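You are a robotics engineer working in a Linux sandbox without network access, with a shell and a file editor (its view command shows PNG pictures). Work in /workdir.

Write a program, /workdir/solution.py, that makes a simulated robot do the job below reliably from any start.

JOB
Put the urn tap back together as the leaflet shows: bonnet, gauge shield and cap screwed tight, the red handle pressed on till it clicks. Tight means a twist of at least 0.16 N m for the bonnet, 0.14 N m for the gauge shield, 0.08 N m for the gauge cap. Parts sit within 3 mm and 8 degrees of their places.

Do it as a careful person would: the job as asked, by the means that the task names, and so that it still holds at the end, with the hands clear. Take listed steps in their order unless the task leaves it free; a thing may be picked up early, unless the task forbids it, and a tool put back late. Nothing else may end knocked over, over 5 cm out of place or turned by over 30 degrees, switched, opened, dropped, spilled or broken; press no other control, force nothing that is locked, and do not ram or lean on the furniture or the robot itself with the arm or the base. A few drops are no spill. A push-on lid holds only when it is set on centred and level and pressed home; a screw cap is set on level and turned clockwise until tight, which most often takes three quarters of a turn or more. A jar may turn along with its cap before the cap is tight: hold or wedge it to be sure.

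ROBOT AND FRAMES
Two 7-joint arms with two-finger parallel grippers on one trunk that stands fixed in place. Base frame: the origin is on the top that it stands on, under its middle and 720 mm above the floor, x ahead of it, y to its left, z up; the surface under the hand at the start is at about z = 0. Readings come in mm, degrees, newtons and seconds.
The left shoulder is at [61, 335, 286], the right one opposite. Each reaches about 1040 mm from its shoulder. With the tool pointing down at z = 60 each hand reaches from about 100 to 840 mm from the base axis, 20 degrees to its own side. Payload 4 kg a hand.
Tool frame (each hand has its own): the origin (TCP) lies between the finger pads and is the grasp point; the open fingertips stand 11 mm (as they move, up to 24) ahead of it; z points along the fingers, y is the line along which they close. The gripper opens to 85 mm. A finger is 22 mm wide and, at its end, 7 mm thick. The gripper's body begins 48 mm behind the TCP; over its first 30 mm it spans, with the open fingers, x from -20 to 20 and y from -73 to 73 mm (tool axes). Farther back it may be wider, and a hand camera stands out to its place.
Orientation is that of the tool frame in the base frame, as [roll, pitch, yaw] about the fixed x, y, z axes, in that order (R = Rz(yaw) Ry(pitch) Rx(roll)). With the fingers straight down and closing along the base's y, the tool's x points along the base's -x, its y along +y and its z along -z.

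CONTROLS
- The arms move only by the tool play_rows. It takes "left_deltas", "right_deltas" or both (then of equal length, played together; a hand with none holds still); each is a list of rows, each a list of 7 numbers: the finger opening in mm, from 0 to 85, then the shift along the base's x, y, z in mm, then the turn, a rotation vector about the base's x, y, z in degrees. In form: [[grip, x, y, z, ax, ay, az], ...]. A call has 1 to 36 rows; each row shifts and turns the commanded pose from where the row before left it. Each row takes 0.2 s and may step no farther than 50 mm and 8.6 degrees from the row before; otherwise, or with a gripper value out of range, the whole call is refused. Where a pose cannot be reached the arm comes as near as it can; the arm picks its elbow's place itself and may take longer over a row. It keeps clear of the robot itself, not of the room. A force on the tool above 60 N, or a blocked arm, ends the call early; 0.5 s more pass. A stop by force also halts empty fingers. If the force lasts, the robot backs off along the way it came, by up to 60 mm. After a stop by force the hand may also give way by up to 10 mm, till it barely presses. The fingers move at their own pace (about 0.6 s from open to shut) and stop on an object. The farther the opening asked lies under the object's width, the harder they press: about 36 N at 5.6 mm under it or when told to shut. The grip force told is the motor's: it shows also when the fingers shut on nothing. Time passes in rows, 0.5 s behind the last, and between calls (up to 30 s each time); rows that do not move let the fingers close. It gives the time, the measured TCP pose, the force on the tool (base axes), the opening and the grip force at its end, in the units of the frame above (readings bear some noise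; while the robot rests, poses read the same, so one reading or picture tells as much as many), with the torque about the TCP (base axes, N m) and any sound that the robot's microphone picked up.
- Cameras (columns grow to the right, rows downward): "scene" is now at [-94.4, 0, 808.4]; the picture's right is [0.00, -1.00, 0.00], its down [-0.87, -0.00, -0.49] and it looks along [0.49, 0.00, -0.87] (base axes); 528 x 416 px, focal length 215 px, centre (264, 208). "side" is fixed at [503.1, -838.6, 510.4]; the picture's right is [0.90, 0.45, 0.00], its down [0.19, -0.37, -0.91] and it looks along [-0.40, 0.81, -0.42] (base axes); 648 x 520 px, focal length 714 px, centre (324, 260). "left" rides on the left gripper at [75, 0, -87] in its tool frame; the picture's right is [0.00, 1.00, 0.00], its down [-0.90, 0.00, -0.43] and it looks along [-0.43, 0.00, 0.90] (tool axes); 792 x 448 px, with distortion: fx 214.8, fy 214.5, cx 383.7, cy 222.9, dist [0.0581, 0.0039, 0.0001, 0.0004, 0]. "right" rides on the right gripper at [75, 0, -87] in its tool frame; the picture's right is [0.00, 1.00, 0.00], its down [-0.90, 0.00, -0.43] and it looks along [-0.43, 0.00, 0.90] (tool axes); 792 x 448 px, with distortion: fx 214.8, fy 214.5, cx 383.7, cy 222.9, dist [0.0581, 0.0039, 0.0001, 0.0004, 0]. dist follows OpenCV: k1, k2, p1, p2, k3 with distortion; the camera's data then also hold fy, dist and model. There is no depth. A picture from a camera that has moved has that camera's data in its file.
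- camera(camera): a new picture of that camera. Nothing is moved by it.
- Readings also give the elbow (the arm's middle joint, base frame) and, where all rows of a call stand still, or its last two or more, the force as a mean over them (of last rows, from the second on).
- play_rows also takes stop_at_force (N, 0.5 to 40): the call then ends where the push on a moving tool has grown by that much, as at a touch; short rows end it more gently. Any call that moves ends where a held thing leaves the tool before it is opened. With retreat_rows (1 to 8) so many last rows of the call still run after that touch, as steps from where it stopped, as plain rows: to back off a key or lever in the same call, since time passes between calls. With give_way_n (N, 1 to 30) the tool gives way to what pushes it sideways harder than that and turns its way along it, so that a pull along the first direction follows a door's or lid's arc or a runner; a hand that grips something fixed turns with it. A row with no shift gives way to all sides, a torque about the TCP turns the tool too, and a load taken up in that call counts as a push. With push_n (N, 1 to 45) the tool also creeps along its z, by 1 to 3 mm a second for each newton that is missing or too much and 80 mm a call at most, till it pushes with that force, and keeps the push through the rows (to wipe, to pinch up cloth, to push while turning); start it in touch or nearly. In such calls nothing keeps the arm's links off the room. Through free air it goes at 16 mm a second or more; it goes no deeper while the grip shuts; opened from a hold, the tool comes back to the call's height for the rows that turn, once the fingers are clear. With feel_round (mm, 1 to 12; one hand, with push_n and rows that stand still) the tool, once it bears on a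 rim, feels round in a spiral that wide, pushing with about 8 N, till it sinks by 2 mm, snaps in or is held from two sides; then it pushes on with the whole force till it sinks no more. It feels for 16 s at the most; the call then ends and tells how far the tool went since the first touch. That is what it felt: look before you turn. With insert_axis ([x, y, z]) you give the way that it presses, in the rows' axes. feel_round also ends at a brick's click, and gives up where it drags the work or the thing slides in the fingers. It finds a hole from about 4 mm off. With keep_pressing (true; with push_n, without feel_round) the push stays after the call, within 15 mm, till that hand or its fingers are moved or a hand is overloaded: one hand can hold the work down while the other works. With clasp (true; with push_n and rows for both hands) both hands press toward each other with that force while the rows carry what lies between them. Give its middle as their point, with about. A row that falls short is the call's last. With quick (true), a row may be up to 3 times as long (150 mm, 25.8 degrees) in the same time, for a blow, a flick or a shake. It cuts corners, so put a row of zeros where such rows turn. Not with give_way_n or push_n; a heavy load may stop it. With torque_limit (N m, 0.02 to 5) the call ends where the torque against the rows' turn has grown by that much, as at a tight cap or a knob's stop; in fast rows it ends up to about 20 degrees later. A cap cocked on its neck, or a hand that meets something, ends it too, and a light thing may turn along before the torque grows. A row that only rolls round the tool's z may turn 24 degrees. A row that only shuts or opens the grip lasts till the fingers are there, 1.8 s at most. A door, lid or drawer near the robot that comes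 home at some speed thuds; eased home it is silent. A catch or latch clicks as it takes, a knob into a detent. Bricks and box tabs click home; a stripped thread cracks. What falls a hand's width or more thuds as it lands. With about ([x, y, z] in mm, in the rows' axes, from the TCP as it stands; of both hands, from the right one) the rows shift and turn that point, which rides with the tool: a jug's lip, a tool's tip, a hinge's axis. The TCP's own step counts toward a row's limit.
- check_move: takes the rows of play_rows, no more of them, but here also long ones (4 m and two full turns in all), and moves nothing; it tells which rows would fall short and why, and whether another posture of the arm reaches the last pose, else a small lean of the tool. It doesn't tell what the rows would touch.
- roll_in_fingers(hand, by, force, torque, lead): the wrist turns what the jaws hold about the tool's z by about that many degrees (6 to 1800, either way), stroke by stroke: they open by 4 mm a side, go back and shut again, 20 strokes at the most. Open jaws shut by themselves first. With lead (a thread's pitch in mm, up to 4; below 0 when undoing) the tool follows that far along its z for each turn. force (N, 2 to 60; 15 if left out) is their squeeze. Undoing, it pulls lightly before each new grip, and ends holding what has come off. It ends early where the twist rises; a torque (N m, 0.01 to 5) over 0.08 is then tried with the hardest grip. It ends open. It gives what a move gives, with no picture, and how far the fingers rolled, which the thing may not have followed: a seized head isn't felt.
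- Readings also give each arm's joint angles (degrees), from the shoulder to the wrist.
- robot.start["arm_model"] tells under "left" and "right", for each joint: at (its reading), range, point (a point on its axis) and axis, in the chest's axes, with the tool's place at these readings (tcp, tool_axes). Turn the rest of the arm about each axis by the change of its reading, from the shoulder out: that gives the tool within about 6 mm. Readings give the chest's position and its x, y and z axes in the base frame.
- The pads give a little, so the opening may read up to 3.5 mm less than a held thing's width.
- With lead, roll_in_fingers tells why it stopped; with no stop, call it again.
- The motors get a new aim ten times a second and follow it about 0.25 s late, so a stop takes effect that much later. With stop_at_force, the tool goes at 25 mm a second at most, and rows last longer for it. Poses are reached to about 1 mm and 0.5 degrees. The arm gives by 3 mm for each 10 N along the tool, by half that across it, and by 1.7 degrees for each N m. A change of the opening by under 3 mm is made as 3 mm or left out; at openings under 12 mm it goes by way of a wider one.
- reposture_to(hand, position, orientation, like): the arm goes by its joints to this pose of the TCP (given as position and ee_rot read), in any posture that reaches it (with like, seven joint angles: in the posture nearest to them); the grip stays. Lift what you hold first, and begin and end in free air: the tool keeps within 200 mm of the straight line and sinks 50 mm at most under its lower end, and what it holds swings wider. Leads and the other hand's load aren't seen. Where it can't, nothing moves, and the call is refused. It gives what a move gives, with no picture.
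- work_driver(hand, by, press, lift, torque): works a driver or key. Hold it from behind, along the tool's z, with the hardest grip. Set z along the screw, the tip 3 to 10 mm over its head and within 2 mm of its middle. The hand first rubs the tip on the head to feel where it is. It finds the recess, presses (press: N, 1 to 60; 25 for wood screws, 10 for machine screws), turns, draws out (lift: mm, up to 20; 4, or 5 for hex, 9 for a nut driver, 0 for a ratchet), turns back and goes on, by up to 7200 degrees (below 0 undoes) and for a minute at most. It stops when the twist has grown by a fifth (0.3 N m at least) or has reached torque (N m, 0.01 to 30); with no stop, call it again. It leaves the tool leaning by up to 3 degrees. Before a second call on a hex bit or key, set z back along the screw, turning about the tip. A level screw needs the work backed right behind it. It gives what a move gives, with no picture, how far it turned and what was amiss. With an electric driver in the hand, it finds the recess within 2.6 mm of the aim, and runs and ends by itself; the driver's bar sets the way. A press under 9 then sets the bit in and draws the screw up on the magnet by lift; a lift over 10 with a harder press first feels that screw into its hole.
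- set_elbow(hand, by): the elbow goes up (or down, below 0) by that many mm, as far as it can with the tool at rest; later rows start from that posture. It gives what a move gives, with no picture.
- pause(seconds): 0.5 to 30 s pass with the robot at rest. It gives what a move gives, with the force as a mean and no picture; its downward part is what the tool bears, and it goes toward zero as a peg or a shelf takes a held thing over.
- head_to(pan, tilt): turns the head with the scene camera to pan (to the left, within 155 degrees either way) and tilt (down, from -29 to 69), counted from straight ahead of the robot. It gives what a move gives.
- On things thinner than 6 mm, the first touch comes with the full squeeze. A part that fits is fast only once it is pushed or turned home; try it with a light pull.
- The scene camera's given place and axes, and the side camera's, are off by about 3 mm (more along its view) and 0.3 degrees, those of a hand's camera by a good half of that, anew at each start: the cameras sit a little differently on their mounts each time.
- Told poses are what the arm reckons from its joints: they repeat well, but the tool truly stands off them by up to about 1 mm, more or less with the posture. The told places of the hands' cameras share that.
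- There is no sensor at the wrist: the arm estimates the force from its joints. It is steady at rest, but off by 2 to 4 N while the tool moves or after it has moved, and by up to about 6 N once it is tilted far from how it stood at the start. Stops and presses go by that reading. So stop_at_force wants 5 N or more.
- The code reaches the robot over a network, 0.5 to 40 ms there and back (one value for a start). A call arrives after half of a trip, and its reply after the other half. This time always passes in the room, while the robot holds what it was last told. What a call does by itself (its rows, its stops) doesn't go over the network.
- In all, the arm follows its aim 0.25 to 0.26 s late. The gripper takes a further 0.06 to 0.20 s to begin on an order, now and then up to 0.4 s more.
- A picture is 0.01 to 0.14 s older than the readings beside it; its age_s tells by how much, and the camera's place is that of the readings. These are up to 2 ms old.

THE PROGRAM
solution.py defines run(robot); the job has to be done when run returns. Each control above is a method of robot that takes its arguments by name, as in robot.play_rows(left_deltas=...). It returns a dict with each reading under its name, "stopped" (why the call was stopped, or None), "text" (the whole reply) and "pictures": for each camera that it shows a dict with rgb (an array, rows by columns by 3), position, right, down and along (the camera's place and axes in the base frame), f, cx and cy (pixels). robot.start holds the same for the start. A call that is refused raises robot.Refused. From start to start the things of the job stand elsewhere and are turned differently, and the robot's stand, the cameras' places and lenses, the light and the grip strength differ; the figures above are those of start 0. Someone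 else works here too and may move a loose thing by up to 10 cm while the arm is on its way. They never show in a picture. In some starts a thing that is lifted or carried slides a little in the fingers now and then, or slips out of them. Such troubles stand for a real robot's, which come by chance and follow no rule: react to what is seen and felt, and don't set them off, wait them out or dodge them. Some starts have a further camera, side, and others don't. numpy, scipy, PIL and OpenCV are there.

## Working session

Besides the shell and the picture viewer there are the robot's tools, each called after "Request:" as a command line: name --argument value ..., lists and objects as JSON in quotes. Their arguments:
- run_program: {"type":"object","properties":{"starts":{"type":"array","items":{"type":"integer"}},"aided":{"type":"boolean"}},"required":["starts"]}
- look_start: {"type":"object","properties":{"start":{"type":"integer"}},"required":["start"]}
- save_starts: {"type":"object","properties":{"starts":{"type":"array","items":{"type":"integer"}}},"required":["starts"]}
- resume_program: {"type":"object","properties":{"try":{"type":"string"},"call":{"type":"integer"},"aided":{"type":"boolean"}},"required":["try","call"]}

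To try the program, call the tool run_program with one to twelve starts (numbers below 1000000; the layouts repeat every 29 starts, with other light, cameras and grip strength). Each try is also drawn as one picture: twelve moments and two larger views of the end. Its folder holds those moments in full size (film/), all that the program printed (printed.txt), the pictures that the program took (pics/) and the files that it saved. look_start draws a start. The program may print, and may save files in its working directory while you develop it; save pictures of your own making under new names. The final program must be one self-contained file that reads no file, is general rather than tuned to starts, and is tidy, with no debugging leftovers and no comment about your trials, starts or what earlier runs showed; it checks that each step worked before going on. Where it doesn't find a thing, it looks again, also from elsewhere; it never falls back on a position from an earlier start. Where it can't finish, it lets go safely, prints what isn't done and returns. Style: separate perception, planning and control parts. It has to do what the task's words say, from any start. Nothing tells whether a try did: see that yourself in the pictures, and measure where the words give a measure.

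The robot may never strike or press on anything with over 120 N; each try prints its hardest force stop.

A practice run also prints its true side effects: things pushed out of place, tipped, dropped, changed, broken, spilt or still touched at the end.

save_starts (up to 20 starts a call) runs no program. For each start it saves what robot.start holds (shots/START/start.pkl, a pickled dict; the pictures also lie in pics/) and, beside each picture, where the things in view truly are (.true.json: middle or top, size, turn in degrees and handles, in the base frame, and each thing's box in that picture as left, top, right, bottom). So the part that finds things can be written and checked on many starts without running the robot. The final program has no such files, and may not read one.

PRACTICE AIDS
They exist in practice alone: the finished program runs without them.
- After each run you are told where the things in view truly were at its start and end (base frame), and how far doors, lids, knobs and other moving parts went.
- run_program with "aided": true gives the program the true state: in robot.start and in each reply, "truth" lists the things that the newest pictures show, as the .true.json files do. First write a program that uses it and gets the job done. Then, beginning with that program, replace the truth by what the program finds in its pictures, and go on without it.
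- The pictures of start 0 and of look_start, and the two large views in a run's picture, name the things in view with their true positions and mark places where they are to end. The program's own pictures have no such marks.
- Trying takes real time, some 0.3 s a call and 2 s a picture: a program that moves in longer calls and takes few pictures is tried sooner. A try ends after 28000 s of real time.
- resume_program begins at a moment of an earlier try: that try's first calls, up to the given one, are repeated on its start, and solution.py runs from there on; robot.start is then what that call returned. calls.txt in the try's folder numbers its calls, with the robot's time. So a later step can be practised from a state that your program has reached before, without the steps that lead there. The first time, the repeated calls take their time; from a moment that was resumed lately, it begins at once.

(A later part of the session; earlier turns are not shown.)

```bash
cd /workdir && ls && wc -l src/*.py && cat mk.sh ed.py wrap.py tr.sh
```

```text
dev.py
e1.py
e10.py
e11.py
e12.py
e2.py
e3.py
e4.py
e5.py
e6.py
e7.py
e8.py
e9.py
ed.py
explib.py
gripcal.pkl
k.py
mc.py
mk.sh
mkexp.py
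o1.txt
o2.txt
pics
rec.py
runs
sheet.py
shots
show.py
solution.py
src
start0
surv.py
t1.py
t10.py
t11.py
t12.py
t13.py
t14.py
t15.py
t16.py
t17.py
t18.py
t19.py
t2.py
t20.py
t21.py
t22.py
t3.py
t30.py
t31.py
t32.py
t33.py
t4.py
t40.py
t41.py
t42.py
t43.py
t44.py
t45.py
t46.py
t47.py
t48.py
t49.py
t5.py
t50.py
t51.py
t6.py
t7.py
t8.py
t9.py
tab.py
tab2.py
tapfit.pkl
tr.sh
v
wrap.py
  119 src/a_geometry.py
  153 src/b_shapes.py
  178 src/c_models.py
  106 src/d_view.py
   96 src/e_fit.py
   82 src/f_colour.py
  291 src/g_find.py
  106 src/h_kin.py
  229 src/i_plan.py
  182 src/m_arm.py
  309 src/p_job.py
 1851 total
cat src/*.py dev.py > k.py
cat src/*.py wrap.py > solution.py
def sub(f,a,b,n=1):
    f=f if '/' in f or f.endswith('.py') else __import__('glob').glob(f'src/{f}_*.py')[0]
    s=open(f).read(); assert s.count(a)>=1,(f,a); open(f,'w').write(s.replace(a,b) if n==0 else s.replace(a,b,n))
def between(f,a,b,new):
    """replace from the start of a up to (not including) b; b None = end of file"""
    f=__import__('glob').glob(f'src/{f}_*.py')[0]
    s=open(f).read(); i=s.index(a); j=s.index(b,i) if b else len(s); open(f,'w').write(s[:i]+new+s[j:])


# ---------------- development wrapper (not part of the final program)
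import pickle as _pk, time as _tm, traceback as _tb, threading as _th
np.set_printoptions(precision=1, suppress=True, linewidth=220)
_LONG = dict(cup='seat cup', stem='valve stem', spring='valve spring', bonnet='bonnet', handle='tap handle', seal='gauge seal',
             tube='sight tube', shield='gauge shield', cap='gauge cap')
_D = SimpleNamespace(out=None, pics=[], events=[], truth={}, n=0, t=0.0, depth=0, start=None)


def _say(*a):
    print('%3d %6.1f' % (_D.n, _D.t), *a, file=_D.out, flush=True)


class _Proxy:
    def __init__(s, robot):
        s._r, s.start, s.Refused = robot, robot.start, robot.Refused

    def __getattr__(s, name):
        def call(**k):
            _D.n += 1
            try:
                r = getattr(s._r, name)(**k)
            except s.Refused as e:
                _say('REFUSED', name, str(e)[:200])
                raise
            for t in r.get('truth') or []:
                _D.truth[t['name']] = dict(t, n=_D.n)
            if name == 'check_move':
                if 'every row is in reach' not in r['text']:
                    _say('check_move NO', r['text'][:160].replace('\n', ' '))
                return r
            _D.t = r.get('t', _D.t)
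            if name == 'camera':
                p = dict(r['pictures'][k['camera']])
                r['pictures'][k['camera']]['rgb'] = rgb = np.asarray(p['rgb'], np.uint8)
                p['rgb'] = cv2.imencode('.png', rgb)[1]
                _D.pics.append(dict(p, n=_D.n, key=rgb[::50, ::50].tobytes(), truth=r.get('truth')))
                _say('PIC', len(_D.pics) - 1, k['camera'])
                return r
            h = k.get('hand') or ('left' if 'left_deltas' in k else 'right')
            rows = k.get(h + '_deltas')
            if 'short' in r['text'] or 'reach' in r['text']: _say('TEXT', r['text'][r['text'].find('head pan'):][:400].replace('\n', ' '))
            o = {a: b for a, b in k.items() if not a.endswith('_deltas') and a not in ('hand', 'like', 'position', 'orientation')}
            f = lambda a: np.array(r[h + a])
            _say(h[0], name[:4], (len(rows), np.sum(rows, 0)[1:4]) if rows else '', o or '', '->', f('_position'), 'F', f('_wrist_force'),
                 'w', r[h + '_width'], r[h + '_grasp_force'], 'q', np.round(f('_joint angles')).astype(int).tolist(), (r['stopped'] or '')[:90],
                 r.get('heard') or '', r.get('fingers rolled', ''))
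            return r
        return call


def _pack(x):
    if isinstance(x, View):
        key = x.rgb[::50, ::50].tobytes()
        return ('view', next((i for i, p in enumerate(_D.pics) if p['key'] == key), -1), x.pose.p, x.pose.R, cv2.imencode('.png', x.covered)[1])
    if isinstance(x, Pose): return ('pose', x.p, x.R)
    if isinstance(x, Load): return ('load', x.name, _pack(x.pose))
    if isinstance(x, Step): return ('step', x.part)
    if isinstance(x, Kind): return ('kind', x.label)
    if isinstance(x, Match): return ('match', _pack(x.pose), x.score, x.colour)
    if isinstance(x, (list, tuple)): return [_pack(a) for a in x]
    if isinstance(x, dict): return {a: _pack(b) for a, b in x.items()}
    return x


def _desc(name, pose):
    if not pose: return 'none'
    k = PARTS[name]; t = _D.truth.get(_LONG[name])
    s = '%s tilt %.0f yaw %.0f' % (pose.apply(k.middle), angle_between(pose.axis, Z), yaw_of(pose))
    return s + (' TRUE %s tilt %s (n%d)' % (t['centre'], t['tilt'], t['n']) if t else '')


def _trace(cls, name, report):
    inner = getattr(cls, name)
    def outer(self, *a, **k):
        state = _pack({f: getattr(self, f) for f in ('tap', 'block', 'loose', 'fitted', 'ruled_out')})
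        args, t = _pack(a), _tm.process_time()
        _D.depth += 1
        try:
            r = inner(self, *a, **k)
        finally:
            _D.depth -= 1
        if not _D.depth:
            _D.events.append(dict(what=name, n=_D.n, state=state, args=args, result=_pack(r), truth=dict(_D.truth)))
            if name == 'survey' and self.clutter is not None:
                _D.events[-1]['maps'] = (self.free, self.clutter.astype(np.float16))
            _say('E%d' % (len(_D.events) - 1), name.upper(), '%.1fs' % (_tm.process_time() - t), report(self, r, *a))
        return r
    setattr(cls, name, outer)


_trace(Scene, 'survey', lambda s, r, *a: 'tap %s block %s\n' % (s.tap and (s.tap.p, round(yaw_of(s.tap), 1)), s.block and s.block.p)
       + '\n'.join('      %s %s' % (n, _desc(n, s.loose.get(n))) for n in PARTS if n not in s.fitted))
_trace(Scene, 'sight', lambda s, r, n, *a: n + ' ' + _desc(n, s.loose.get(n)))
_trace(Scene, 'sight_load', lambda s, r, load, v, tool, *a: '%s slid %s %.2f %.2f held %s ax %s | %s' % (load.name, r, s.dbg[0].score, s.dbg[1].score, load.pose.p, load.pose.axis * 57.3, _desc(load.name, tool @ load.pose)))
_trace(Scene, 'sight_target', lambda s, r, *a: 'meets %s rests %s tap %s' % (*r, s.tap.p))
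for _n in ('sight_fitted',):
    if hasattr(Scene, _n):
        _trace(Scene, _n, lambda s, r, step, *a: '%s %s | %s' % (step.part, r, _desc(step.part, s.fitted.get(step.part) or s.loose.get(step.part))))
_mit = Scene.match_in_tap
def _mit2(s, n, g, *a):
    o = _mit(s, n, g, *a); r = s.dbg; _say('MATCH score %.2f col %.2f off %s | %s' % (r.score, r.colour, r.pose.p - g.p, _desc(n, r.pose))); return o
Scene.match_in_tap = _mit2


def _mark(name, report=lambda *a: ''):
    inner = getattr(Assembler, name)
    def outer(self, *a, **k):
        _say('>>', name, report(*a, **k))
        try:
            return inner(self, *a, **k)
        except Trouble as e:
            _say('!! TROUBLE in', name, e)
            raise
    setattr(Assembler, name, outer)


_mark('assemble', lambda step, *a: '=================== ' + step.part)
_mark('take', lambda n, p: '%s cost %.1f lean %.0f' % (p.hand, p.cost, angle_between(p.poses[3].axis, -Z)))
for _n in ('set_down', 'lower', 'inspect', 'recover', 'survey'):
    _mark(_n, lambda *a, **k: '')
_run = run


def run(robot):
    _D.out = open('trace.txt', 'w')
    for t in robot.start.get('truth') or []:
        _D.truth[t['name']] = dict(t, n=0)
    try:
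        _run(_Proxy(robot))
    except BaseException:
        _say(_tb.format_exc())
        print(_tb.format_exc()[-600:])
    finally:
        print('calls', _D.n, 't', _D.t, 'cpu %.0f' % _tm.process_time())
        _pk.dump(dict(pics=_D.pics, events=_D.events, start={k: v for k, v in robot.start.items() if k != 'pictures'}), open('rec.pkl', 'wb'))
#!/bin/sh
# tr.sh run start : events only
f=$(ls -d runs/$(printf %03d $1)_start${2:-*})/trace.txt
grep -E "TROUBLE|SIGHT|MATCH|>>|REFUSED|check_move|roll|stopped|thud|snap|push_n|SURVEY" $f | cut -c1-${3:-190}
```

```bash
cd /workdir && cat src/a_*.py src/b_*.py src/c_*.py
```

```text
"""Reassemble the urn tap with a two-armed robot, in the order of its leaflet.

Lengths are in mm, angles in degrees, places in the robot's base frame unless said otherwise.
Sections: geometry and models, perception, planning, control, the job.
"""
from contextlib import suppress
from copy import copy
from dataclasses import dataclass, field
from functools import reduce
from itertools import cycle, islice, product
from types import SimpleNamespace

import cv2
import numpy as np
from scipy import ndimage
from scipy.spatial.transform import Rotation

# ======================================================================================
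# Geometry
# ======================================================================================

HANDS = ("left", "right")
X, Y, Z = np.eye(3)
LEVEL = X + Y


def unit(v):
    v = np.asarray(v, float)
    return v / np.maximum(np.linalg.norm(v, axis=-1, keepdims=True), 1e-12)


def turn(axis, degrees):
    """Rotation matrix about an axis."""
    return Rotation.from_rotvec(unit(axis) * np.radians(degrees)).as_matrix()


def heading(degrees):
    """Level unit vector."""
    return np.array([np.cos(np.radians(degrees)), np.sin(np.radians(degrees)), 0.0])


def bearing(v):
    return np.degrees(np.arctan2(v[1], v[0]))


def wrap(degrees, period=360.0):
    return (degrees + period / 2) % period - period / 2


def level_distance(a, b):
    return np.linalg.norm((a - b) * LEVEL, axis=-1)


def angle_between(a, b):
    return np.degrees(np.arccos(np.clip(unit(a) @ unit(b), -1, 1)))


def swing(a, b):
    """The shortest rotation that takes direction a to direction b."""
    axis = np.cross(a, b)
    if np.linalg.norm(axis) < 1e-9:
        axis = np.cross(a, X if abs(a[0]) < 0.9 else Y)
    return turn(axis, angle_between(a, b))


@dataclass(frozen=True)
class Pose:
    """A frame: origin p, and axes as the columns of R."""
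    p: np.ndarray
    R: np.ndarray = field(default_factory=lambda: np.eye(3))

    def __matmul__(self, other):
        return Pose(self.p + self.R @ other.p, self.R @ other.R)

    def inverse(self):
        return Pose(-self.R.T @ self.p, self.R.T)

    def apply(self, points):
        return np.asarray(points, float) @ self.R.T + self.p

    def local(self, points):
        return (np.asarray(points, float) - self.p) @ self.R

    def shifted(self, by):
        return Pose(self.p + by, self.R)

    def turned(self, R, about=None):
        about = self.p if about is None else about
        return Pose(about + R @ (self.p - about), R @ self.R)

    def toward(self, other, share):
        """The pose that far along the straight way to another."""
        spin = Rotation.from_matrix(other.R @ self.R.T).as_rotvec()
        return Pose(self.p + share * (other.p - self.p), Rotation.from_rotvec(share * spin).as_matrix() @ self.R)

    def gap(self, other):
        """Distance and angle to another pose."""
        return np.linalg.norm(other.p - self.p), np.degrees(Rotation.from_matrix(other.R @ self.R.T).magnitude())

    def at_height(self, z):
        return Pose(self.p * LEVEL + z * Z, self.R)

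    def backed(self, by):
        """The pose drawn back along its own z."""
        return self.shifted(-by * self.axis)

    @property
    def axis(self):
        return self.R[:, 2]


def at(x=0.0, y=0.0, z=0.0, R=np.eye(3)):
    return Pose(np.array([x, y, z], float), R)


def tool_down(yaw):
    """Tool axes with the fingers straight down and the hand's camera on the side that yaw names."""
    return np.column_stack([heading(yaw), heading(yaw - 90), -Z])


# ======================================================================================
# Shapes
# ======================================================================================


def line_samples(a, b, spacing):
    """Points along a straight edge, with their tangents."""
    a, b = np.asarray(a, float), np.asarray(b, float)
    n = max(int(np.linalg.norm(b - a) / spacing), 1)
    return a + (np.arange(n)[:, None] + 0.5) / n * (b - a), np.tile(unit(b - a), (n, 1))


def ring_samples(radius, height, spacing):
    """Points round a circle about z, with their tangents."""
    a = np.linspace(0, 2 * np.pi, max(int(2 * np.pi * radius / spacing), 12), endpoint=False)
    return (np.column_stack([radius * np.cos(a), radius * np.sin(a), np.full(len(a), height)]),
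            np.column_stack([-np.sin(a), np.cos(a), 0 * a]))


def joined(samples):
    return tuple(np.concatenate(column) for column in zip(*samples))


def box_distance(beyond):
    """Distance from a box, given how far points lie beyond it in each direction; below 0 inside."""
    return np.linalg.norm(np.maximum(beyond, 0), axis=-1) + np.minimum(beyond.max(-1), 0)


class Lathe:
    """A body turned about z. Outline and bore are lists of (height, radius), from below."""

    def __init__(self, outline, bore=(), rings=None, sides=True):
        self.outline = np.array(outline, float)
        self.bore = np.array(bore, float).reshape(-1, 2)
        ends = self.outline[[0, -1], 0]
        self.rings = rings or list(outline) + [(h, r) for h, r in bore if h in ends]
        self.sides = sides

    def radius(self, height):
        return np.interp(height, *self.outline.T, left=-1, right=-1)

    def inside(self, points):
        r, h = np.hypot(points[..., 0], points[..., 1]), points[..., 2]
        solid = r < self.radius(h)
        return solid & (r > np.interp(h, *self.bore.T, left=-1, right=-1)) if len(self.bore) else solid

    def distance(self, points):
        """From points to the cylinder that encloses it."""
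        h = points[..., 2]
        return box_distance(np.stack([np.hypot(points[..., 0], points[..., 1]) - self.outline[:, 1].max(),
                                      np.maximum(self.outline[0, 0] - h, h - self.outline[-1, 0])], -1))

    def edges(self, eye, spacing):
        """The sharp rings, and the lines where the side turns away from an eye."""
        samples = [ring_samples(r, h, spacing) for h, r in self.rings]
        for (h0, r0), (h1, r1) in zip(self.outline, self.outline[1:]):
            if self.sides and h1 - h0 > spacing:
                cosine = (r0 + (r1 - r0) / (h1 - h0) * (eye[2] - h0)) / max(np.hypot(*eye[:2]), 1e-6)
                for side in (-1, 1) if abs(cosine) < 1 else ():
                    out = heading(bearing(eye) + side * np.degrees(np.arccos(cosine)))
                    samples.append(line_samples(r0 * out + h0 * Z, r1 * out + h1 * Z, spacing))
        return joined(samples)

    def hulls(self):
        """Convex pieces, each as its corner points."""
        around = np.array([heading(a) for a in range(0, 360, 20)])
        return [np.vstack([r0 * around + h0 * Z, r1 * around + h1 * Z])
                for (h0, r0), (h1, r1) in zip(self.outline, self.outline[1:]) if h1 > h0]


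class Block:
    """A box from corner low to corner high; its width along x may flare toward the top."""

    def __init__(self, low, high, flare=0.0):
        self.low, self.high, self.flare = np.array(low, float), np.array(high, float), flare
        self.corners = np.array([[x + side * flare * top, y, z] for side, x in ((-1, low[0]), (1, high[0]))
                                 for y in (low[1], high[1]) for top, z in enumerate((low[2], high[2]))], float)

    def inside(self, points):
        more = self.flare * (points[..., 2:] - self.low[2]) / (self.high[2] - self.low[2]) * X
        return ((points > self.low - more) & (points < self.high + more)).all(-1)

    def distance(self, points):
        return box_distance(np.maximum(self.corners.min(0) - points, points - self.corners.max(0)))

    def skin(self, spacing):
        """Points that cover its faces."""
        grid = np.stack(np.meshgrid(*[np.linspace(a, b, int(np.ceil((b - a) / spacing)) + 1)
                                      for a, b in zip(self.low, self.high)]), -1).reshape(-1, 3)
        return grid[((grid == self.low) | (grid == self.high)).any(1)]

    def edges(self, eye, spacing):
        return joined(line_samples(self.corners[i], self.corners[i | bit], spacing)
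                      for i in range(8) for bit in (1, 2, 4) if not i & bit)

    def hulls(self):
        return [self.corners]


class Shape:
    """A thing made of pieces, each with its pose. Plain pieces hide edges but show none."""

    def __init__(self, *pieces, plain=(), spacing=1.2):
        def posed(group):
            return [piece if isinstance(piece, tuple) else (piece, at()) for piece in group]
        self.drawn, self.spacing, self.filters = posed(pieces), spacing, []
        self.pieces = self.drawn + posed(plain)
        self.hulls = [pose.apply(hull) for piece, pose in self.pieces for hull in piece.hulls()]
        self.corners = np.vstack(self.hulls)

    def inside(self, points):
        return np.any([piece.inside(pose.local(points)) for piece, pose in self.pieces], axis=0)

    def distance(self, points):
        return np.min([piece.distance(pose.local(points)) for piece, pose in self.pieces], axis=0)

    def placed(self, pose):
        """Its convex pieces when it has this pose."""
        return [pose.apply(hull) for hull in self.hulls]

    def hides(self, points, eye):
        """Whether the thing stands between points and an eye."""
        steps = np.concatenate([np.arange(0.7, 12, 1.2), np.arange(12, 130, 2.5)])
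        return self.inside(points[:, None] + unit(eye - points)[:, None] * steps[:, None]).any(1)

    def only(self, wanted):
        """The same shape, showing only the edge points for which wanted(points, eye) holds."""
        shape = copy(self)
        shape.filters = self.filters + [wanted]
        return shape

    def finer(self):
        """The same shape with twice as many edge points, for a close look."""
        shape = copy(self)
        shape.spacing = self.spacing / 2
        return shape

    def behind(self, other, pose):
        """The same shape, less the edges that another one hides, whose pose is given in this one's frame."""
        return self.only(lambda points, eye: ~other.hides(pose.local(points), pose.local(eye)))

    def edges(self, eye):
        """Points and tangents of the edges that an eye sees."""
        samples = []
        for piece, pose in self.drawn:
            points, tangents = piece.edges(pose.local(eye), self.spacing)
            samples.append((pose.apply(points), tangents @ pose.R.T))
        points, tangents = joined(samples)
        for wanted in self.filters + [lambda points, eye: ~self.hides(points, eye)]:
            kept = wanted(points, eye)
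            points, tangents = points[kept], tangents[kept]
        return points, tangents


# ======================================================================================
# Models of the tap, its parts and the robot
# ======================================================================================


def ring(radius, low, high, bore=None):
    """An upright cylinder of which only the top face gives sharp edges."""
    return Lathe([(low, radius), (high, radius)], [(high - 26, bore), (high, bore)] if bore else (),
                 rings=[(high, r) for r in (radius, bore) if r], sides=False)


@dataclass
class Kind:
    """What is known of a thing beforehand. Its frame has the origin in the middle of its underside."""
    label: str
    shape: Shape
    colour: str
    grip: float = 0.0  # the fingertips' height on it when it is taken from straight above
    waists: tuple = ()  # the heights at which it can be taken in any other way, the best first
    squeeze: float = 0.0  # the opening to ask for
    dip: float = 0.0  # how far its axis slopes when it lies
    two_ended: bool = False  # either end may be up
    soft: bool = False  # it gives between the fingers
    level: float = 99.0  # its colour is looked for no higher than this

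    def __post_init__(self):
        corners = self.shape.corners
        self.height = corners[:, 2].max()
        self.middle = self.height / 2 * Z
        self.round = all(isinstance(piece, Lathe) for piece, _ in self.shape.pieces)
        self.long = np.ptp(corners, axis=0).max() > 45

    def girth(self, height):
        """Across it at a height."""
        return 2 * self.shape.corners[abs(self.shape.corners[:, 2] - height) < 9, 0].max(
            initial=self.shape.pieces[0][0].radius(height))

    @property
    def width(self):
        """Across it where it is taken from straight above."""
        return self.girth(self.waists[0]) if self.round else 2 * self.shape.pieces[1][0].high[1]

    def resting(self, tilt, place=(0, 0), yaw=0.0):
        """Its pose on the table, upright (0), lying (90) or upside down (180), with its middle over a place."""
        R = turn(Z, yaw) @ turn(Y, tilt + self.dip * (tilt == 90)) @ turn(Z, 90 * (tilt == 90))
        return Pose(np.array([*(place[:2] - (R @ self.middle)[:2]), -(self.shape.corners @ R[2]).min()]), R)


WIDE_RIM, NARROW_RIM, NARROW_X = 72.0, 90.0, 67.9  # the tap's frame stands under its wide socket, x along the pipe

TAP = Kind("tap body", Shape(
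    Block([-33.9, -33.4, 0], [135, 33.4, 6.5]), Block([106.5, -19.5, 7], [117.3, 19.5, 71.5]),
    ring(15.3, 40, WIDE_RIM, 12.1), (ring(11.9, 40, NARROW_RIM, 8.1), at(NARROW_X)),
    *[(ring(4.7, 6, 12), at(x, y)) for x in (-24.1, 126.8) for y in (-25, 25)],
    plain=[(Lathe([(0, 11), (105, 11)]), at(z=48, R=turn(Y, 90))), Block([96, -16, 32], [106, 16, 64]),
           Lathe([(18, 8), (40, 8)])], spacing=2.0), "navy", level=6)
BLOCK = Kind("draining block", Shape(Block([-50, -20, 0], [50, 20, 18]), (ring(4.2, 6, 18), at(-25)),
                                     (ring(7.5, 6, 18), at(25)), spacing=2.0), "white")
TUBE_IN_BLOCK = at(25, 0, 4)

PARTS = dict(
    bonnet=Kind("bonnet", Shape(Lathe(
        [(0, 20.2), (23, 20.3), (41.5, 14)], [(0, 16.5), (14, 16.5), (28, 4.6), (41.5, 4.6)],
        rings=[(0, 20.2), (0, 16.5), (41.5, 14), (41.5, 4.6)])), "black", grip=8, waists=(14,), squeeze=30),
    cap=Kind("gauge cap", Shape(Lathe(
        [(0, 15.7), (13.5, 15.7), (15, 14.2)], [(0, 12.8), (11, 12.8)], rings=[(0, 15.7), (0, 12.8), (15, 14.2)])),
        "yellow", grip=3, waists=(9,)),
    cup=Kind("seat cup", Shape(Lathe([(0, 8.5), (3, 10.6), (22, 10.6)], [(6, 4.8), (22, 4.8)])),
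             "blue", grip=14, waists=(16,), squeeze=18.5, soft=True),
    handle=Kind("tap handle", Shape(Lathe([(0, 10), (16.2, 10)], [(0, 5), (12, 5)]),
                                    Block([-6.9, -4.7, 16.2], [6.9, 4.7, 49.4], 3.7)), "red", grip=20, waists=(12, 42), dip=8.7),
    seal=Kind("gauge seal", Shape(Lathe([(0, 7), (8, 7)], [(0, 3), (8, 3)]), spacing=0.8),
              "orange", grip=4, waists=(6,), squeeze=8, two_ended=True, soft=True),
    stem=Kind("valve stem", Shape(Lathe(
        [(0, 3.1), (2, 4), (14, 4), (14, 7.9), (17.3, 7.9), (17.3, 4), (50.7, 4), (52.5, 3.1)],
        rings=[(0, 3.1), (14, 7.9), (17.3, 7.9), (17.3, 4), (52.3, 3.3)])), "green", grip=30, waists=(38,), dip=6.7, level=12),
    tube=Kind("sight tube", Shape(Lathe([(0, 7), (100, 7)], [(0, 5.3), (100, 5.3)])),
              "glass", grip=76, waists=(85, 50), squeeze=10, two_ended=True),
    shield=Kind("gauge shield", Shape(Lathe(
        [(0, 15.8), (14, 15.8), (14, 11.8), (96, 11.8)], [(0, 12.5), (14, 12.5), (14, 8.5), (96, 8.5)])),
        "metal", grip=76, waists=(81, 55, 7), dip=2.8),
    spring=Kind("valve spring", Shape(Lathe([(0, 7.2), (16, 7.2)], [(0, 5.3), (16, 5.3)])),
                "metal", grip=4, waists=(10,), squeeze=8, two_ended=True),
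)


@dataclass(frozen=True)
class Step:
    """One picture of the leaflet: a part, its place along the pipe, and the heights of its underside on its way in."""
    part: str
    x: float
    meets: float  # where it first has to fit into or over something
    rests: float  # where it is let go, or its thread begins
    home: float  # where it ends
    over: str = ""  # the part that it has to fit first; otherwise that is the socket
    centred: float = 0.0  # where it has to be over the socket's middle, if that differs
    torque: float = 0.0  # the twist that it is screwed down with, N m
    clicks: bool = False
    slack: float = 2.5  # how far off its place it may seem to be in a picture
    sunk: bool = False  # it ends out of the light, deep in its socket

    @property
    def clears(self):
        """The height of what stands in its place before it."""
        return step_of(self.over).home + PARTS[self.over].height if self.over else self.meets


STEPS = (Step("cup", 0, WIDE_RIM, 58.5, 57.5, slack=3),
         Step("stem", 0, 79.5, 66, 65.5, over="cup", slack=3.5),
         Step("spring", 0, 118, 85, 83, over="stem", slack=5),
         Step("bonnet", 0, 80.5, 69.5, 64.3, over="stem", centred=73, torque=0.3),
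         Step("handle", 0, 118, 109, 106, over="stem", clicks=True, slack=6),
         Step("seal", NARROW_X, NARROW_RIM, 86.3, 66, sunk=True),
         Step("tube", NARROW_X, NARROW_RIM, 74.3, 74, slack=7),
         Step("shield", NARROW_X, 160, 88, 82, over="tube", centred=94, torque=0.3),
         Step("cap", NARROW_X, 178, 177, 172, over="shield", torque=0.2))


def step_of(name):
    return next(step for step in STEPS if step.part == name)


MAST = Shape(Lathe([(0, 50), (45, 50)]), Lathe([(45, 38), (85, 38)]), Block([-105, -27, 85], [77, 27, 105]),
             (Lathe([(0, 18), (660, 18)]), at(z=105, R=turn(Y, -14))))
ARM_FOOT = Shape(Lathe([(0, 48), (290, 48)]))

CAMERA_OFFSET, PAD_HALF = 75.0, 11.0  # along the tool's x
HAND_BODY = np.vstack(
    [block.skin(14) for block in (Block([20, -17, -116], [99, 17, -78]), Block([-64, -25, -119], [-38, 25, -76]),
                                  Block([-45, -48, -174], [79, 48, -141]))]
    + [ring_samples(44 if z > -170 else 54, z, 22)[0] for z in range(-95, -370, -22)])
FINGER_EDGES = np.array([
    [[10.32, 48.62, 8.04], [9.83, 42.35, 8.48]], [[8.15, 42.65, 10.84], [-4.46, 42.65, 11.04]],
    [[-11.2, 42.65, 5.08], [-11.26, 42.65, -23.98]], [[10.17, 49.48, 2.24], [11.1, 48.51, 7.34]],
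    [[6.67, 55.95, -21.04], [6.93, 55.62, -5.07]], [[16.74, 33.31, -62.78], [16.71, 40.26, -54.6]],
    [[9.62, 14.66, -48.32], [9.47, 7.72, -48.25]], [[9.65, 6.94, -48.6], [9.55, 0.95, -50.16]],
    [[6.19, 66.94, -32.74], [6.69, 60.49, -30.93]], [[-12.43, 62.28, -39.45], [-12.41, 60.82, -50.65]],
    [[7.62, 22.65, -53.93], [7.76, 20.14, -51.74]], [[7.53, 19.47, -51.19], [7.52, 16.09, -49.72]],
    [[11.52, 72.04, -56.12], [11.49, 74.04, -40.6]]])


def fingertips(opening):
    """How far the fingertips stand ahead of the TCP."""
    return np.sqrt(57.5 ** 2 - (37 - (85.4 - opening) / 2) ** 2) - 33


def finger_blocks(opening):
    """Pads, knuckles and links of both fingers, in the tool frame."""
    tip, y = fingertips(opening), opening / 2
    one = [([-PAD_HALF, y, tip - 8], [PAD_HALF, y + 8, tip]), ([-PAD_HALF, y, tip - 38], [PAD_HALF, y + 13, tip - 8]),
           ([-20, y, tip - 58], [20, y + 32, tip - 38]), ([-20, 0, -95], [20, max(y + 32, 64), tip - 58])]
    return [Block(low, high) for low, high in one] + [
        Block([low[0], -high[1], low[2]], [high[0], -low[1], high[2]]) for low, high in one]


def hand_points(opening, load=None):
    """Points all over a hand and what it holds, in the tool frame."""
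    points = [HAND_BODY] + [block.skin(8 if block.high[0] < 20 else 14) for block in finger_blocks(opening)]
    if load:
        points.append(load.pose.apply(load.kind.shape.corners[::2]))
    return np.vstack(points)


@dataclass
class Load:
    """A part in a hand, with its pose in the tool frame."""
    name: str
    pose: Pose

    @property
    def kind(self):
        return PARTS[self.name]


class Trouble(Exception):
    """Something did not go as planned."""
```

```bash
cd /workdir && cat src/m_*.py src/p_*.py
```

```text
# ======================================================================================
# Control
# ======================================================================================

ROW_TURN, ROWS_A_CALL = 8.4, 36
FAST, CAREFUL, SLOW = 30.0, 15.0, 3.0  # mm a row
TOUCH = 6.0  # N
LINED_UP = 0.35


def after_row(pose, row):
    return pose.shifted(row[1:4]).turned(Rotation.from_rotvec(row[4:], degrees=True).as_matrix())


class Body:
    """The robot with its newest readings."""

    def __init__(self, robot):
        self.robot, self.readings = robot, robot.start
        chest = Pose(np.array(robot.start["chest position"], float),
                     Rotation.from_matrix(np.array(robot.start["chest axes"], float).T).as_matrix())
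        self.arms = {hand: Arm(self, hand, ArmModel(robot.start["arm_model"][hand], chest)) for hand in HANDS}

    def call(self, control, **arguments):
        try:
            self.readings = getattr(self.robot, control)(**arguments)
        except self.robot.Refused as refusal:
            raise Trouble(f"{control} was refused: {refusal}") from refusal
        return self.readings


class Arm:
    """One arm with its gripper and camera."""

    def __init__(self, body, hand, model):
        self.body, self.hand, self.model, self.load = body, hand, model, None
        self.aim, self.asked_opening = self.pose, min(self.opening, 85.0)
        self.mount = camera_mount(body.robot.start["pictures"][hand], self.pose)

    def reading(self, name):
        return np.array(self.body.readings[f"{self.hand}_{name}"], float)

    @property
    def pose(self):
        return Pose(self.reading("position"), Rotation.from_euler("xyz", self.reading("ee_rot"), True).as_matrix())

    @property
    def opening(self):
        return float(self.reading("width"))

    @property
    def holds(self):
        """Whether there is something between the fingers."""
        return self.reading("grasp_force") > 0.7 and self.opening > 3

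    @property
    def joints(self):
        return self.reading("joint angles")

    @property
    def twist(self):
        """Roughly how far the wrist is wound."""
        return -self.model.side * self.joints[6]

    def picture(self):
        """The hand camera's view, less what the fingers and the arms stand in front of."""
        tool = self.pose
        hulls = [tool.apply(block.corners) for block in finger_blocks(self.opening)]
        hulls += [hull for arm in self.body.arms.values() for hull in arm.model.links(arm.joints)]
        return View(self.body.robot.camera(camera=self.hand)["pictures"][self.hand], tool @ self.mount).cover(hulls)

    def rows(self, poses):
        """Rows that lead the commanded pose to one pose each; the robot takes them in tenths."""
        rows, aim = [], self.aim
        for pose in poses:
            step = [*(pose.p - aim.p), *Rotation.from_matrix(pose.R @ aim.R.T).as_rotvec(degrees=True)]
            rows.append([self.asked_opening, *np.round(step, 1).tolist()])
            aim = after_row(aim, rows[-1])
        return rows

    def steps(self, poses, shift, spin=ROW_TURN):
        return filled([self.aim, *poses], shift, spin)[1:]

    def reaches(self, poses):
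        """Whether the robot says that it can take the tool through these poses."""
        try:
            reply = self.body.robot.check_move(**{f"{self.hand}_deltas": self.rows(self.steps(poses, 4000, 90))})
        except self.body.robot.Refused:
            return False
        return "every row is in reach" in reply["text"]

    def play(self, poses, **options):
        """Lead the tool through poses, one a row; tells why it was stopped, if so."""
        false_alarms = 0
        while poses:
            rows = self.rows(poses[:ROWS_A_CALL])
            stopped = self.body.call("play_rows", **{f"{self.hand}_deltas": rows}, **options)["stopped"]
            self.aim = self.pose if stopped else reduce(after_row, rows, self.aim)
            if self.load and not self.holds:
                self.load = None
                raise Trouble("it has slipped out of the fingers")
            if not stopped:
                poses = poses[ROWS_A_CALL:]
            elif "left the tool" in stopped and false_alarms < 3:  # a soft part has given a little
                false_alarms += 1
                poses = self.steps(poses[np.argmin([sum(self.aim.gap(pose)) for pose in poses]):], FAST + 1)
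            else:
                return stopped
        return None

    def move(self, *poses, shift=CAREFUL, rest=0):
        """Go through poses in free air."""
        for steps in (self.steps(poses, shift) + [poses[-1]] * rest, [poses[-1]] * 5):
            if stopped := self.play(steps):
                raise Trouble(stopped)
            distance, angle = self.pose.gap(poses[-1])
            if distance < 3 and angle < 2:
                return
        self.play(self.steps([self.pose], CAREFUL))
        raise Trouble("the hand fell short of where it was sent")

    def creep(self, by):
        """Shift the tool slowly; tells whether it got there without touching anything."""
        return not self.play(self.steps([self.aim.shifted(by)], SLOW), stop_at_force=TOUCH)

    def line_up(self, goal, point):
        """Bring a point of the tool down to a place, so that it keeps its line when it goes on down.

        A joint that reverses jumps a little, so the last steps have to be straight ones.
        """
        for _ in range(4):
            self.move(self.aim.shifted(goal + 9 * Z - self.pose.apply(point)), shift=2 * SLOW)
            straight = 0
            for height in np.arange(7.5, -1, -1.5):
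                off = goal + height * Z - self.pose.apply(point)
                straight = (straight + 1) * (np.linalg.norm(off * LEVEL) < LINED_UP)
                if not self.creep(off * (Z if straight else Z + 0.6 * LEVEL)):
                    return False
            if straight and level_distance(goal, self.pose.apply(point)) < 1.3 * LINED_UP:
                break
        return True

    def set_opening(self, opening):
        self.asked_opening = float(min(opening, 85.0))
        self.play([self.aim])

    def let_go(self, opening):
        self.load = None
        self.set_opening(opening)

    def feel_in(self):
        """Push lightly and feel round till the load sinks into its place."""
        self.play([self.aim] * 3, push_n=10, feel_round=3)
        self.aim = self.pose

    def press_till_click(self):
        """Press down, harder step by step, and ease off again; tells whether a click was heard."""
        for _ in range(18):
            stopped = self.play([self.aim.shifted(-depth * Z) for depth in (0.8, 1.5, 1.5, 1.5)])
            clicked = any(word in str(self.body.readings.get("heard", "")) for word in ("snap", "click"))
            if clicked or stopped or self.reading("wrist_force")[2] > 50:
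                break
        self.play(self.steps([self.aim.at_height(self.pose.p[2])], SLOW))
        return clicked

    def roll(self, degrees, torque):
        """Turn what is between the fingers along a thread; tells whether that torque was reached, and after what turn."""
        self.load = None
        reply = self.body.call("roll_in_fingers", hand=self.hand, by=degrees, force=30, torque=torque, lead=2)
        self.aim, self.asked_opening = self.pose, self.opening
        return "torque" in (reply["stopped"] or ""), abs(reply.get("fingers rolled", degrees))

    def usual_posture(self, pose):
        return self.model.solve(pose.p[None], pose.R[None])[0][0]

    def reposture(self, pose):
        """Go by the joints to a pose, and into the usual posture for it."""
        self.body.call("reposture_to", hand=self.hand, position=pose.p.tolist(), like=self.usual_posture(pose).tolist(),
                       orientation=Rotation.from_matrix(pose.R).as_euler("xyz", degrees=True).tolist())
        self.aim = self.pose


# ======================================================================================
# The job
# ======================================================================================

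TRIES_A_STEP, MOVES_A_FETCH, AIMS_A_GRIP, PLANS_A_CHOICE = 10, 7, 3, 60
ABOVE_THE_TAP = 205.0
NUDGES = ((0, 0), (0, 0), (0.8, 0), (0, 0), (-0.8, 0), (0, 0.8), (0, 0), (0, -0.8))  # of the aim, along the tool's x and y


class Assembler:
    """Carries out the leaflet's steps, with one arm at work and the other parked."""

    def __init__(self, robot):
        self.arms = Body(robot).arms
        self.scene = Scene([arm.model.foot for arm in self.arms.values()])
        self.planner = Planner(self.scene, {hand: arm.model for hand, arm in self.arms.items()})
        self.arm = None  # the one that is not parked

    # ---- getting about

    def routes(self, arm, goal):
        return self.planner.routes(arm.hand, arm.aim, arm.twist, goal, hand_points(arm.opening, arm.load),
                                   lowest=0 if arm.load else ABOVE_THE_TAP + 25)

    @staticmethod
    def follow(arm, legs):
        for leg, shift in zip(legs, (CAREFUL, FAST, CAREFUL)):
            if max(arm.aim.gap(leg[-1])) > 0.5:
                arm.move(*leg, shift=shift, rest=int(leg is legs[-1] or max(leg[-1].gap(legs[-1][-1])) < 0.5))

    def park(self, arm):
        """Take an arm out of the way, high and to its own side."""
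        goal = arm.model.station(*PARK)
        high = arm.aim.at_height(max(arm.aim.p[2], goal.p[2] + 40))
        ways = [*islice(self.routes(arm, goal), 0, 12, 3)] if self.scene.clutter is not None else []
        ways.append([[high], arm.model.arc(high, goal, arm.twist), [goal]])
        if legs := next((legs for legs in ways if arm.reaches(sum(legs, []))), None):
            self.follow(arm, legs)
        else:
            arm.move(high)
            arm.reposture(goal.at_height(high.p[2]))
        if abs(arm.joints - arm.usual_posture(arm.aim)).max() > 30:
            arm.reposture(arm.aim)
        self.arm = None

    def begin(self, plans):
        """Go to the first pose of the first plan that an arm can carry out, and return that plan, or None."""
        for plan in islice(plans, PLANS_A_CHOICE):
            arm = self.arms[plan.hand]
            if self.arm not in (None, arm):
                self.park(self.arm)
            if not arm.load and abs(arm.opening - plan.opening) > 3:
                arm.set_opening(plan.opening)
            legs = next(self.routes(arm, plan.poses[0]), None)
            if legs and arm.reaches(sum(legs, []) + plan.poses[1:]):
                self.arm = arm
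                self.follow(arm, legs)
                return plan
        return None

    # ---- looking

    def survey(self, name):
        """Look over the whole table, from further places too if the part or the tap is not seen."""
        if self.arm:
            self.park(self.arm)
        views = []
        for stations in SURVEYS:
            for arm in self.arms.values():
                self.arm = arm
                arm.set_opening(85)
                for station in stations:
                    way = arm.model.arc(arm.aim, arm.model.station(*station), arm.twist)
                    if arm.reaches(way):
                        arm.move(*way, shift=FAST, rest=1)
                        views.append(arm.picture())
                self.park(arm)
            self.scene.survey(views)
            if name in self.scene.loose:
                return
        raise Trouble("it is not to be seen" if self.scene.tap else "the tap is not to be seen")

    def loaded_picture(self):
        """Take a picture, make sure in it that the held part has not slid, and return what else it shows."""
        arm, view = self.arm, self.arm.picture()
        if self.scene.sight_load(arm.load, view, arm.pose, arm.opening):
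            raise Trouble("it has slid in the fingers")
        return view.cover(arm.load.kind.shape.placed(arm.pose @ arm.load.pose))

    # ---- handling parts

    def take(self, name, plan):
        """Look twice at a part and take it as planned; tells whether it was still where the plan has it."""
        arm, kind, views = self.arm, PARTS[name], []
        part = self.scene.loose[name] = plan.part
        for poses in ([], plan.poses[1:3]):
            if poses:
                arm.move(*(part @ plan.part.inverse() @ pose for pose in poses), rest=1)
            views.append(arm.picture())
            self.scene.sight(name, views)
            part = self.scene.loose.get(name)
            if not part or part.gap(plan.part)[0] > 4 or angle_between(part.axis, plan.part.axis) > 5:
                return False
        near, grip, lifted, out = (part @ plan.part.inverse() @ pose for pose in plan.poses[2:])
        arm.move(near)
        if not arm.creep(grip.p - near.p):
            raise Trouble("the fingers met something on their way to it")
        arm.set_opening(kind.squeeze)
        del self.scene.loose[name]
        if not (arm.holds and kind.width - 5 < arm.opening < plan.opening - 5):
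            raise Trouble("the fingers did not close on it")
        held = arm.pose.inverse() @ part
        held = held.turned(swing(held.axis, held.axis * [1, 0, 1]))
        if step_of(name).torque and part.p[2] > 50:
            arm.roll(-1500, torque=1)
            arm.set_opening(kind.squeeze)
            lifted, out = (arm.aim.shifted(pose.p - grip.p) for pose in (lifted, out))
        arm.load = Load(name, Pose(held.p * [1, 0, 1], held.R))
        arm.move(lifted, shift=2 * SLOW)
        arm.move(out, rest=1)
        return True

    def set_down(self, inserters):
        """Put the held part on a free spot, upright if the grip allows."""
        arm, load = self.arm, self.arm.load
        self.scene.sight_load(load, arm.picture(), arm.pose, arm.opening)
        plan = self.begin(self.planner.set_downs(arm.hand, arm.aim, load, arm.opening, inserters))
        if not plan:
            raise Trouble("there is no place to put it down")
        planned = load.pose
        self.scene.sight_load(load, arm.picture(), arm.pose, arm.opening)
        down = plan.poses[1] @ planned @ load.pose.inverse()
        down = down.shifted(max(1 - down.apply(hand_points(arm.opening))[:, 2].min(), 0) * Z)
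        arm.move(down.shifted(20 * Z))
        arm.creep(-20.3 * Z)
        arm.let_go(plan.opening)
        self.scene.loose[load.name] = plan.part
        arm.move(arm.aim.backed(STAND_OFF + 10), shift=3 * SLOW)

    def fetch(self, step, inserters):
        """Get a part into a hand that reaches the tap, upright and held from straight above."""
        for _ in range(MOVES_A_FETCH):
            if step.part not in self.scene.loose:
                self.survey(step.part)
            plan = self.begin(self.planner.fetches(step.part, inserters))
            if not plan:
                del self.scene.loose[step.part]
                raise Trouble("no hand can get at it")
            if self.take(step.part, plan):
                if plan.direct:
                    return
                self.set_down(inserters)
        raise Trouble("it could not be got into a good grip")

    def lower(self, step, plan, nudge):
        """Sight the held part's place and lower the part until it rests there; tells whether it went in."""
        arm = self.arm
        views = [self.loaded_picture()]
        arm.move(*plan.poses[1:3], rest=1)
        views.append(self.loaded_picture())
        meets, rests = self.scene.sight_target(step, views)
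        meets, underside = meets + arm.aim.R @ [*nudge, 0], arm.load.pose.p

        def height():
            return arm.pose.apply(underside)[2]

        def sink(by):
            goal = height() + by[2]
            for _ in range(2):
                if arm.creep(by * LEVEL + (goal - height()) * Z) or height() < rests[2] + 1.2:
                    return True
                if not step.torque:
                    break
                arm.feel_in()
                by = 0 * by
            return height() < goal + 1.2

        arm.move(arm.aim.shifted((meets - arm.pose.apply(underside)) * LEVEL))
        if not arm.line_up(meets + 2.5 * Z, underside):
            return False
        if step.centred and not (sink(-6 * Z) and sink(rests + (step.centred - step.rests) * Z - arm.pose.apply(underside))):
            return False
        sink((rests[2] - 2 * bool(step.torque) - height()) * Z)
        self.scene.sight_load(arm.load, arm.picture(), arm.pose, arm.opening)
        return arm.pose.apply(arm.load.pose.p)[2] < rests[2] + 2.5

    def insert(self, step, nudges):
        """Bring the held part into its place, with a slightly different aim after each miss."""
        arm = self.arm
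        for nudge in islice(nudges, AIMS_A_GRIP):
            plan = self.begin(self.planner.insertions(step, arm.hand, arm.load))
            if not plan:
                raise Trouble("the hand does not reach its place")
            if self.lower(step, plan, nudge):
                return
            arm.move(arm.aim.at_height(plan.poses[2].p[2]), shift=2 * SLOW)
        raise Trouble("it does not go in")

    def screw_tight(self, step):
        """Screw the part down till the twist is reached, and again to be sure that it no longer gives."""
        arm = self.arm
        for _ in range(6):
            tight, turned = arm.roll(400, step.torque)
            if tight and turned < 20:
                return
        raise Trouble("it does not get tight")

    def rise(self, step):
        """Draw the hand straight up, till it and its load are clear of the tap and of the part that was put in."""
        arm, kind = self.arm, PARTS[step.part]
        top = self.scene.tap.p[2] + max(step.clears, (step.home + kind.height) * (not arm.load))
        lowest = arm.aim.apply(hand_points(arm.opening, arm.load))[:, 2].min()
        arm.move(arm.aim.shifted(max(top + 15 - lowest, 0) * Z), shift=3 * SLOW)

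    def inspect(self, step):
        """Look at a part's place, from another side too if need be; tells whether the part sits there."""
        plans = self.planner.inspections(step)
        if arm := self.arm:
            plans.sort(key=lambda plan: (plan.hand != arm.hand, sum(arm.aim.gap(plan.poses[0]))))
        for first in (0, len(plans) // 3 + 1):
            if plan := self.begin(plans[first:]):
                views = [self.arm.picture()]
                self.arm.move(*plan.poses[1:], rest=1)
                if self.scene.sight_fitted(step, views + [self.arm.picture()]):
                    return True
        return False

    def inserters(self, step):
        """The hands that reach a part's place."""
        return [hand for hand in HANDS if self.planner.insertions(step, hand)] or list(HANDS)

    def assemble(self, step, nudges):
        """One try at one step of the leaflet."""
        if not self.scene.tap:
            self.survey(step.part)
        self.fetch(step, self.inserters(step))
        self.insert(step, nudges)
        if step.torque:
            self.screw_tight(step)
        elif step.clicks and not self.arm.press_till_click():
            raise Trouble("it does not click")
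        else:
            self.arm.let_go(self.arm.opening + 10)
        self.rise(step)
        if not self.inspect(step):
            raise Trouble("it does not sit in its place")

    def get_clear(self, step):
        """After trouble, take the hand away from what it was at, and put down what it still holds."""
        arm = self.arm
        if not arm or not self.scene.tap:
            return
        if not arm.load:
            arm.set_opening(max(arm.opening, PARTS[step.part].width + 12))
        if level_distance(arm.aim.p, self.scene.tap.apply(step.x * X)) < 25:
            self.rise(step)
        elif arm.aim.p[2] < 100:
            arm.move(arm.aim.backed(STAND_OFF))
        if arm.load:
            self.set_down(self.inserters(step))

    def recover(self, step):
        """After trouble, get clear and look for a lost part in the tap; tells whether the step is done all the same."""
        self.get_clear(step)
        if not self.scene.tap or step.part in self.scene.loose or not self.inspect(step):
            return False
        if step.torque or step.clicks:  # nothing shows that it is fast, so it is put on anew
            self.scene.loose[step.part] = self.scene.fitted.pop(step.part)
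        return step.part in self.scene.fitted

    def carry_out(self, step):
        """Try a step until it is done; tells whether it is."""
        nudges = cycle(NUDGES)
        for tries in range(TRIES_A_STEP):
            try:
                if not (tries and self.recover(step)):
                    self.assemble(step, nudges)
                return True
            except Trouble as trouble:
                print(f"{PARTS[step.part].label}: {trouble}")
        return False

    def withdraw(self, step):
        """Leave the hand empty and out of the way."""
        with suppress(Trouble):
            self.get_clear(step)
        with suppress(Trouble):
            if self.arm and self.arm.load:
                self.arm.creep(-self.arm.aim.p[2] * Z)
                self.arm.let_go(self.arm.opening + 12)
            if self.arm:
                self.park(self.arm)

    def run(self):
        for arm in self.arms.values():
            with suppress(Trouble):
                self.park(arm)
        left = list(STEPS)
        while left and self.carry_out(left[0]):
            del left[0]
        self.withdraw(left[0] if left else STEPS[-1])
        if left:
            print("Not done:", ", ".join(PARTS[step.part].label for step in left))


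def run(robot):
    Assembler(robot).run()
```

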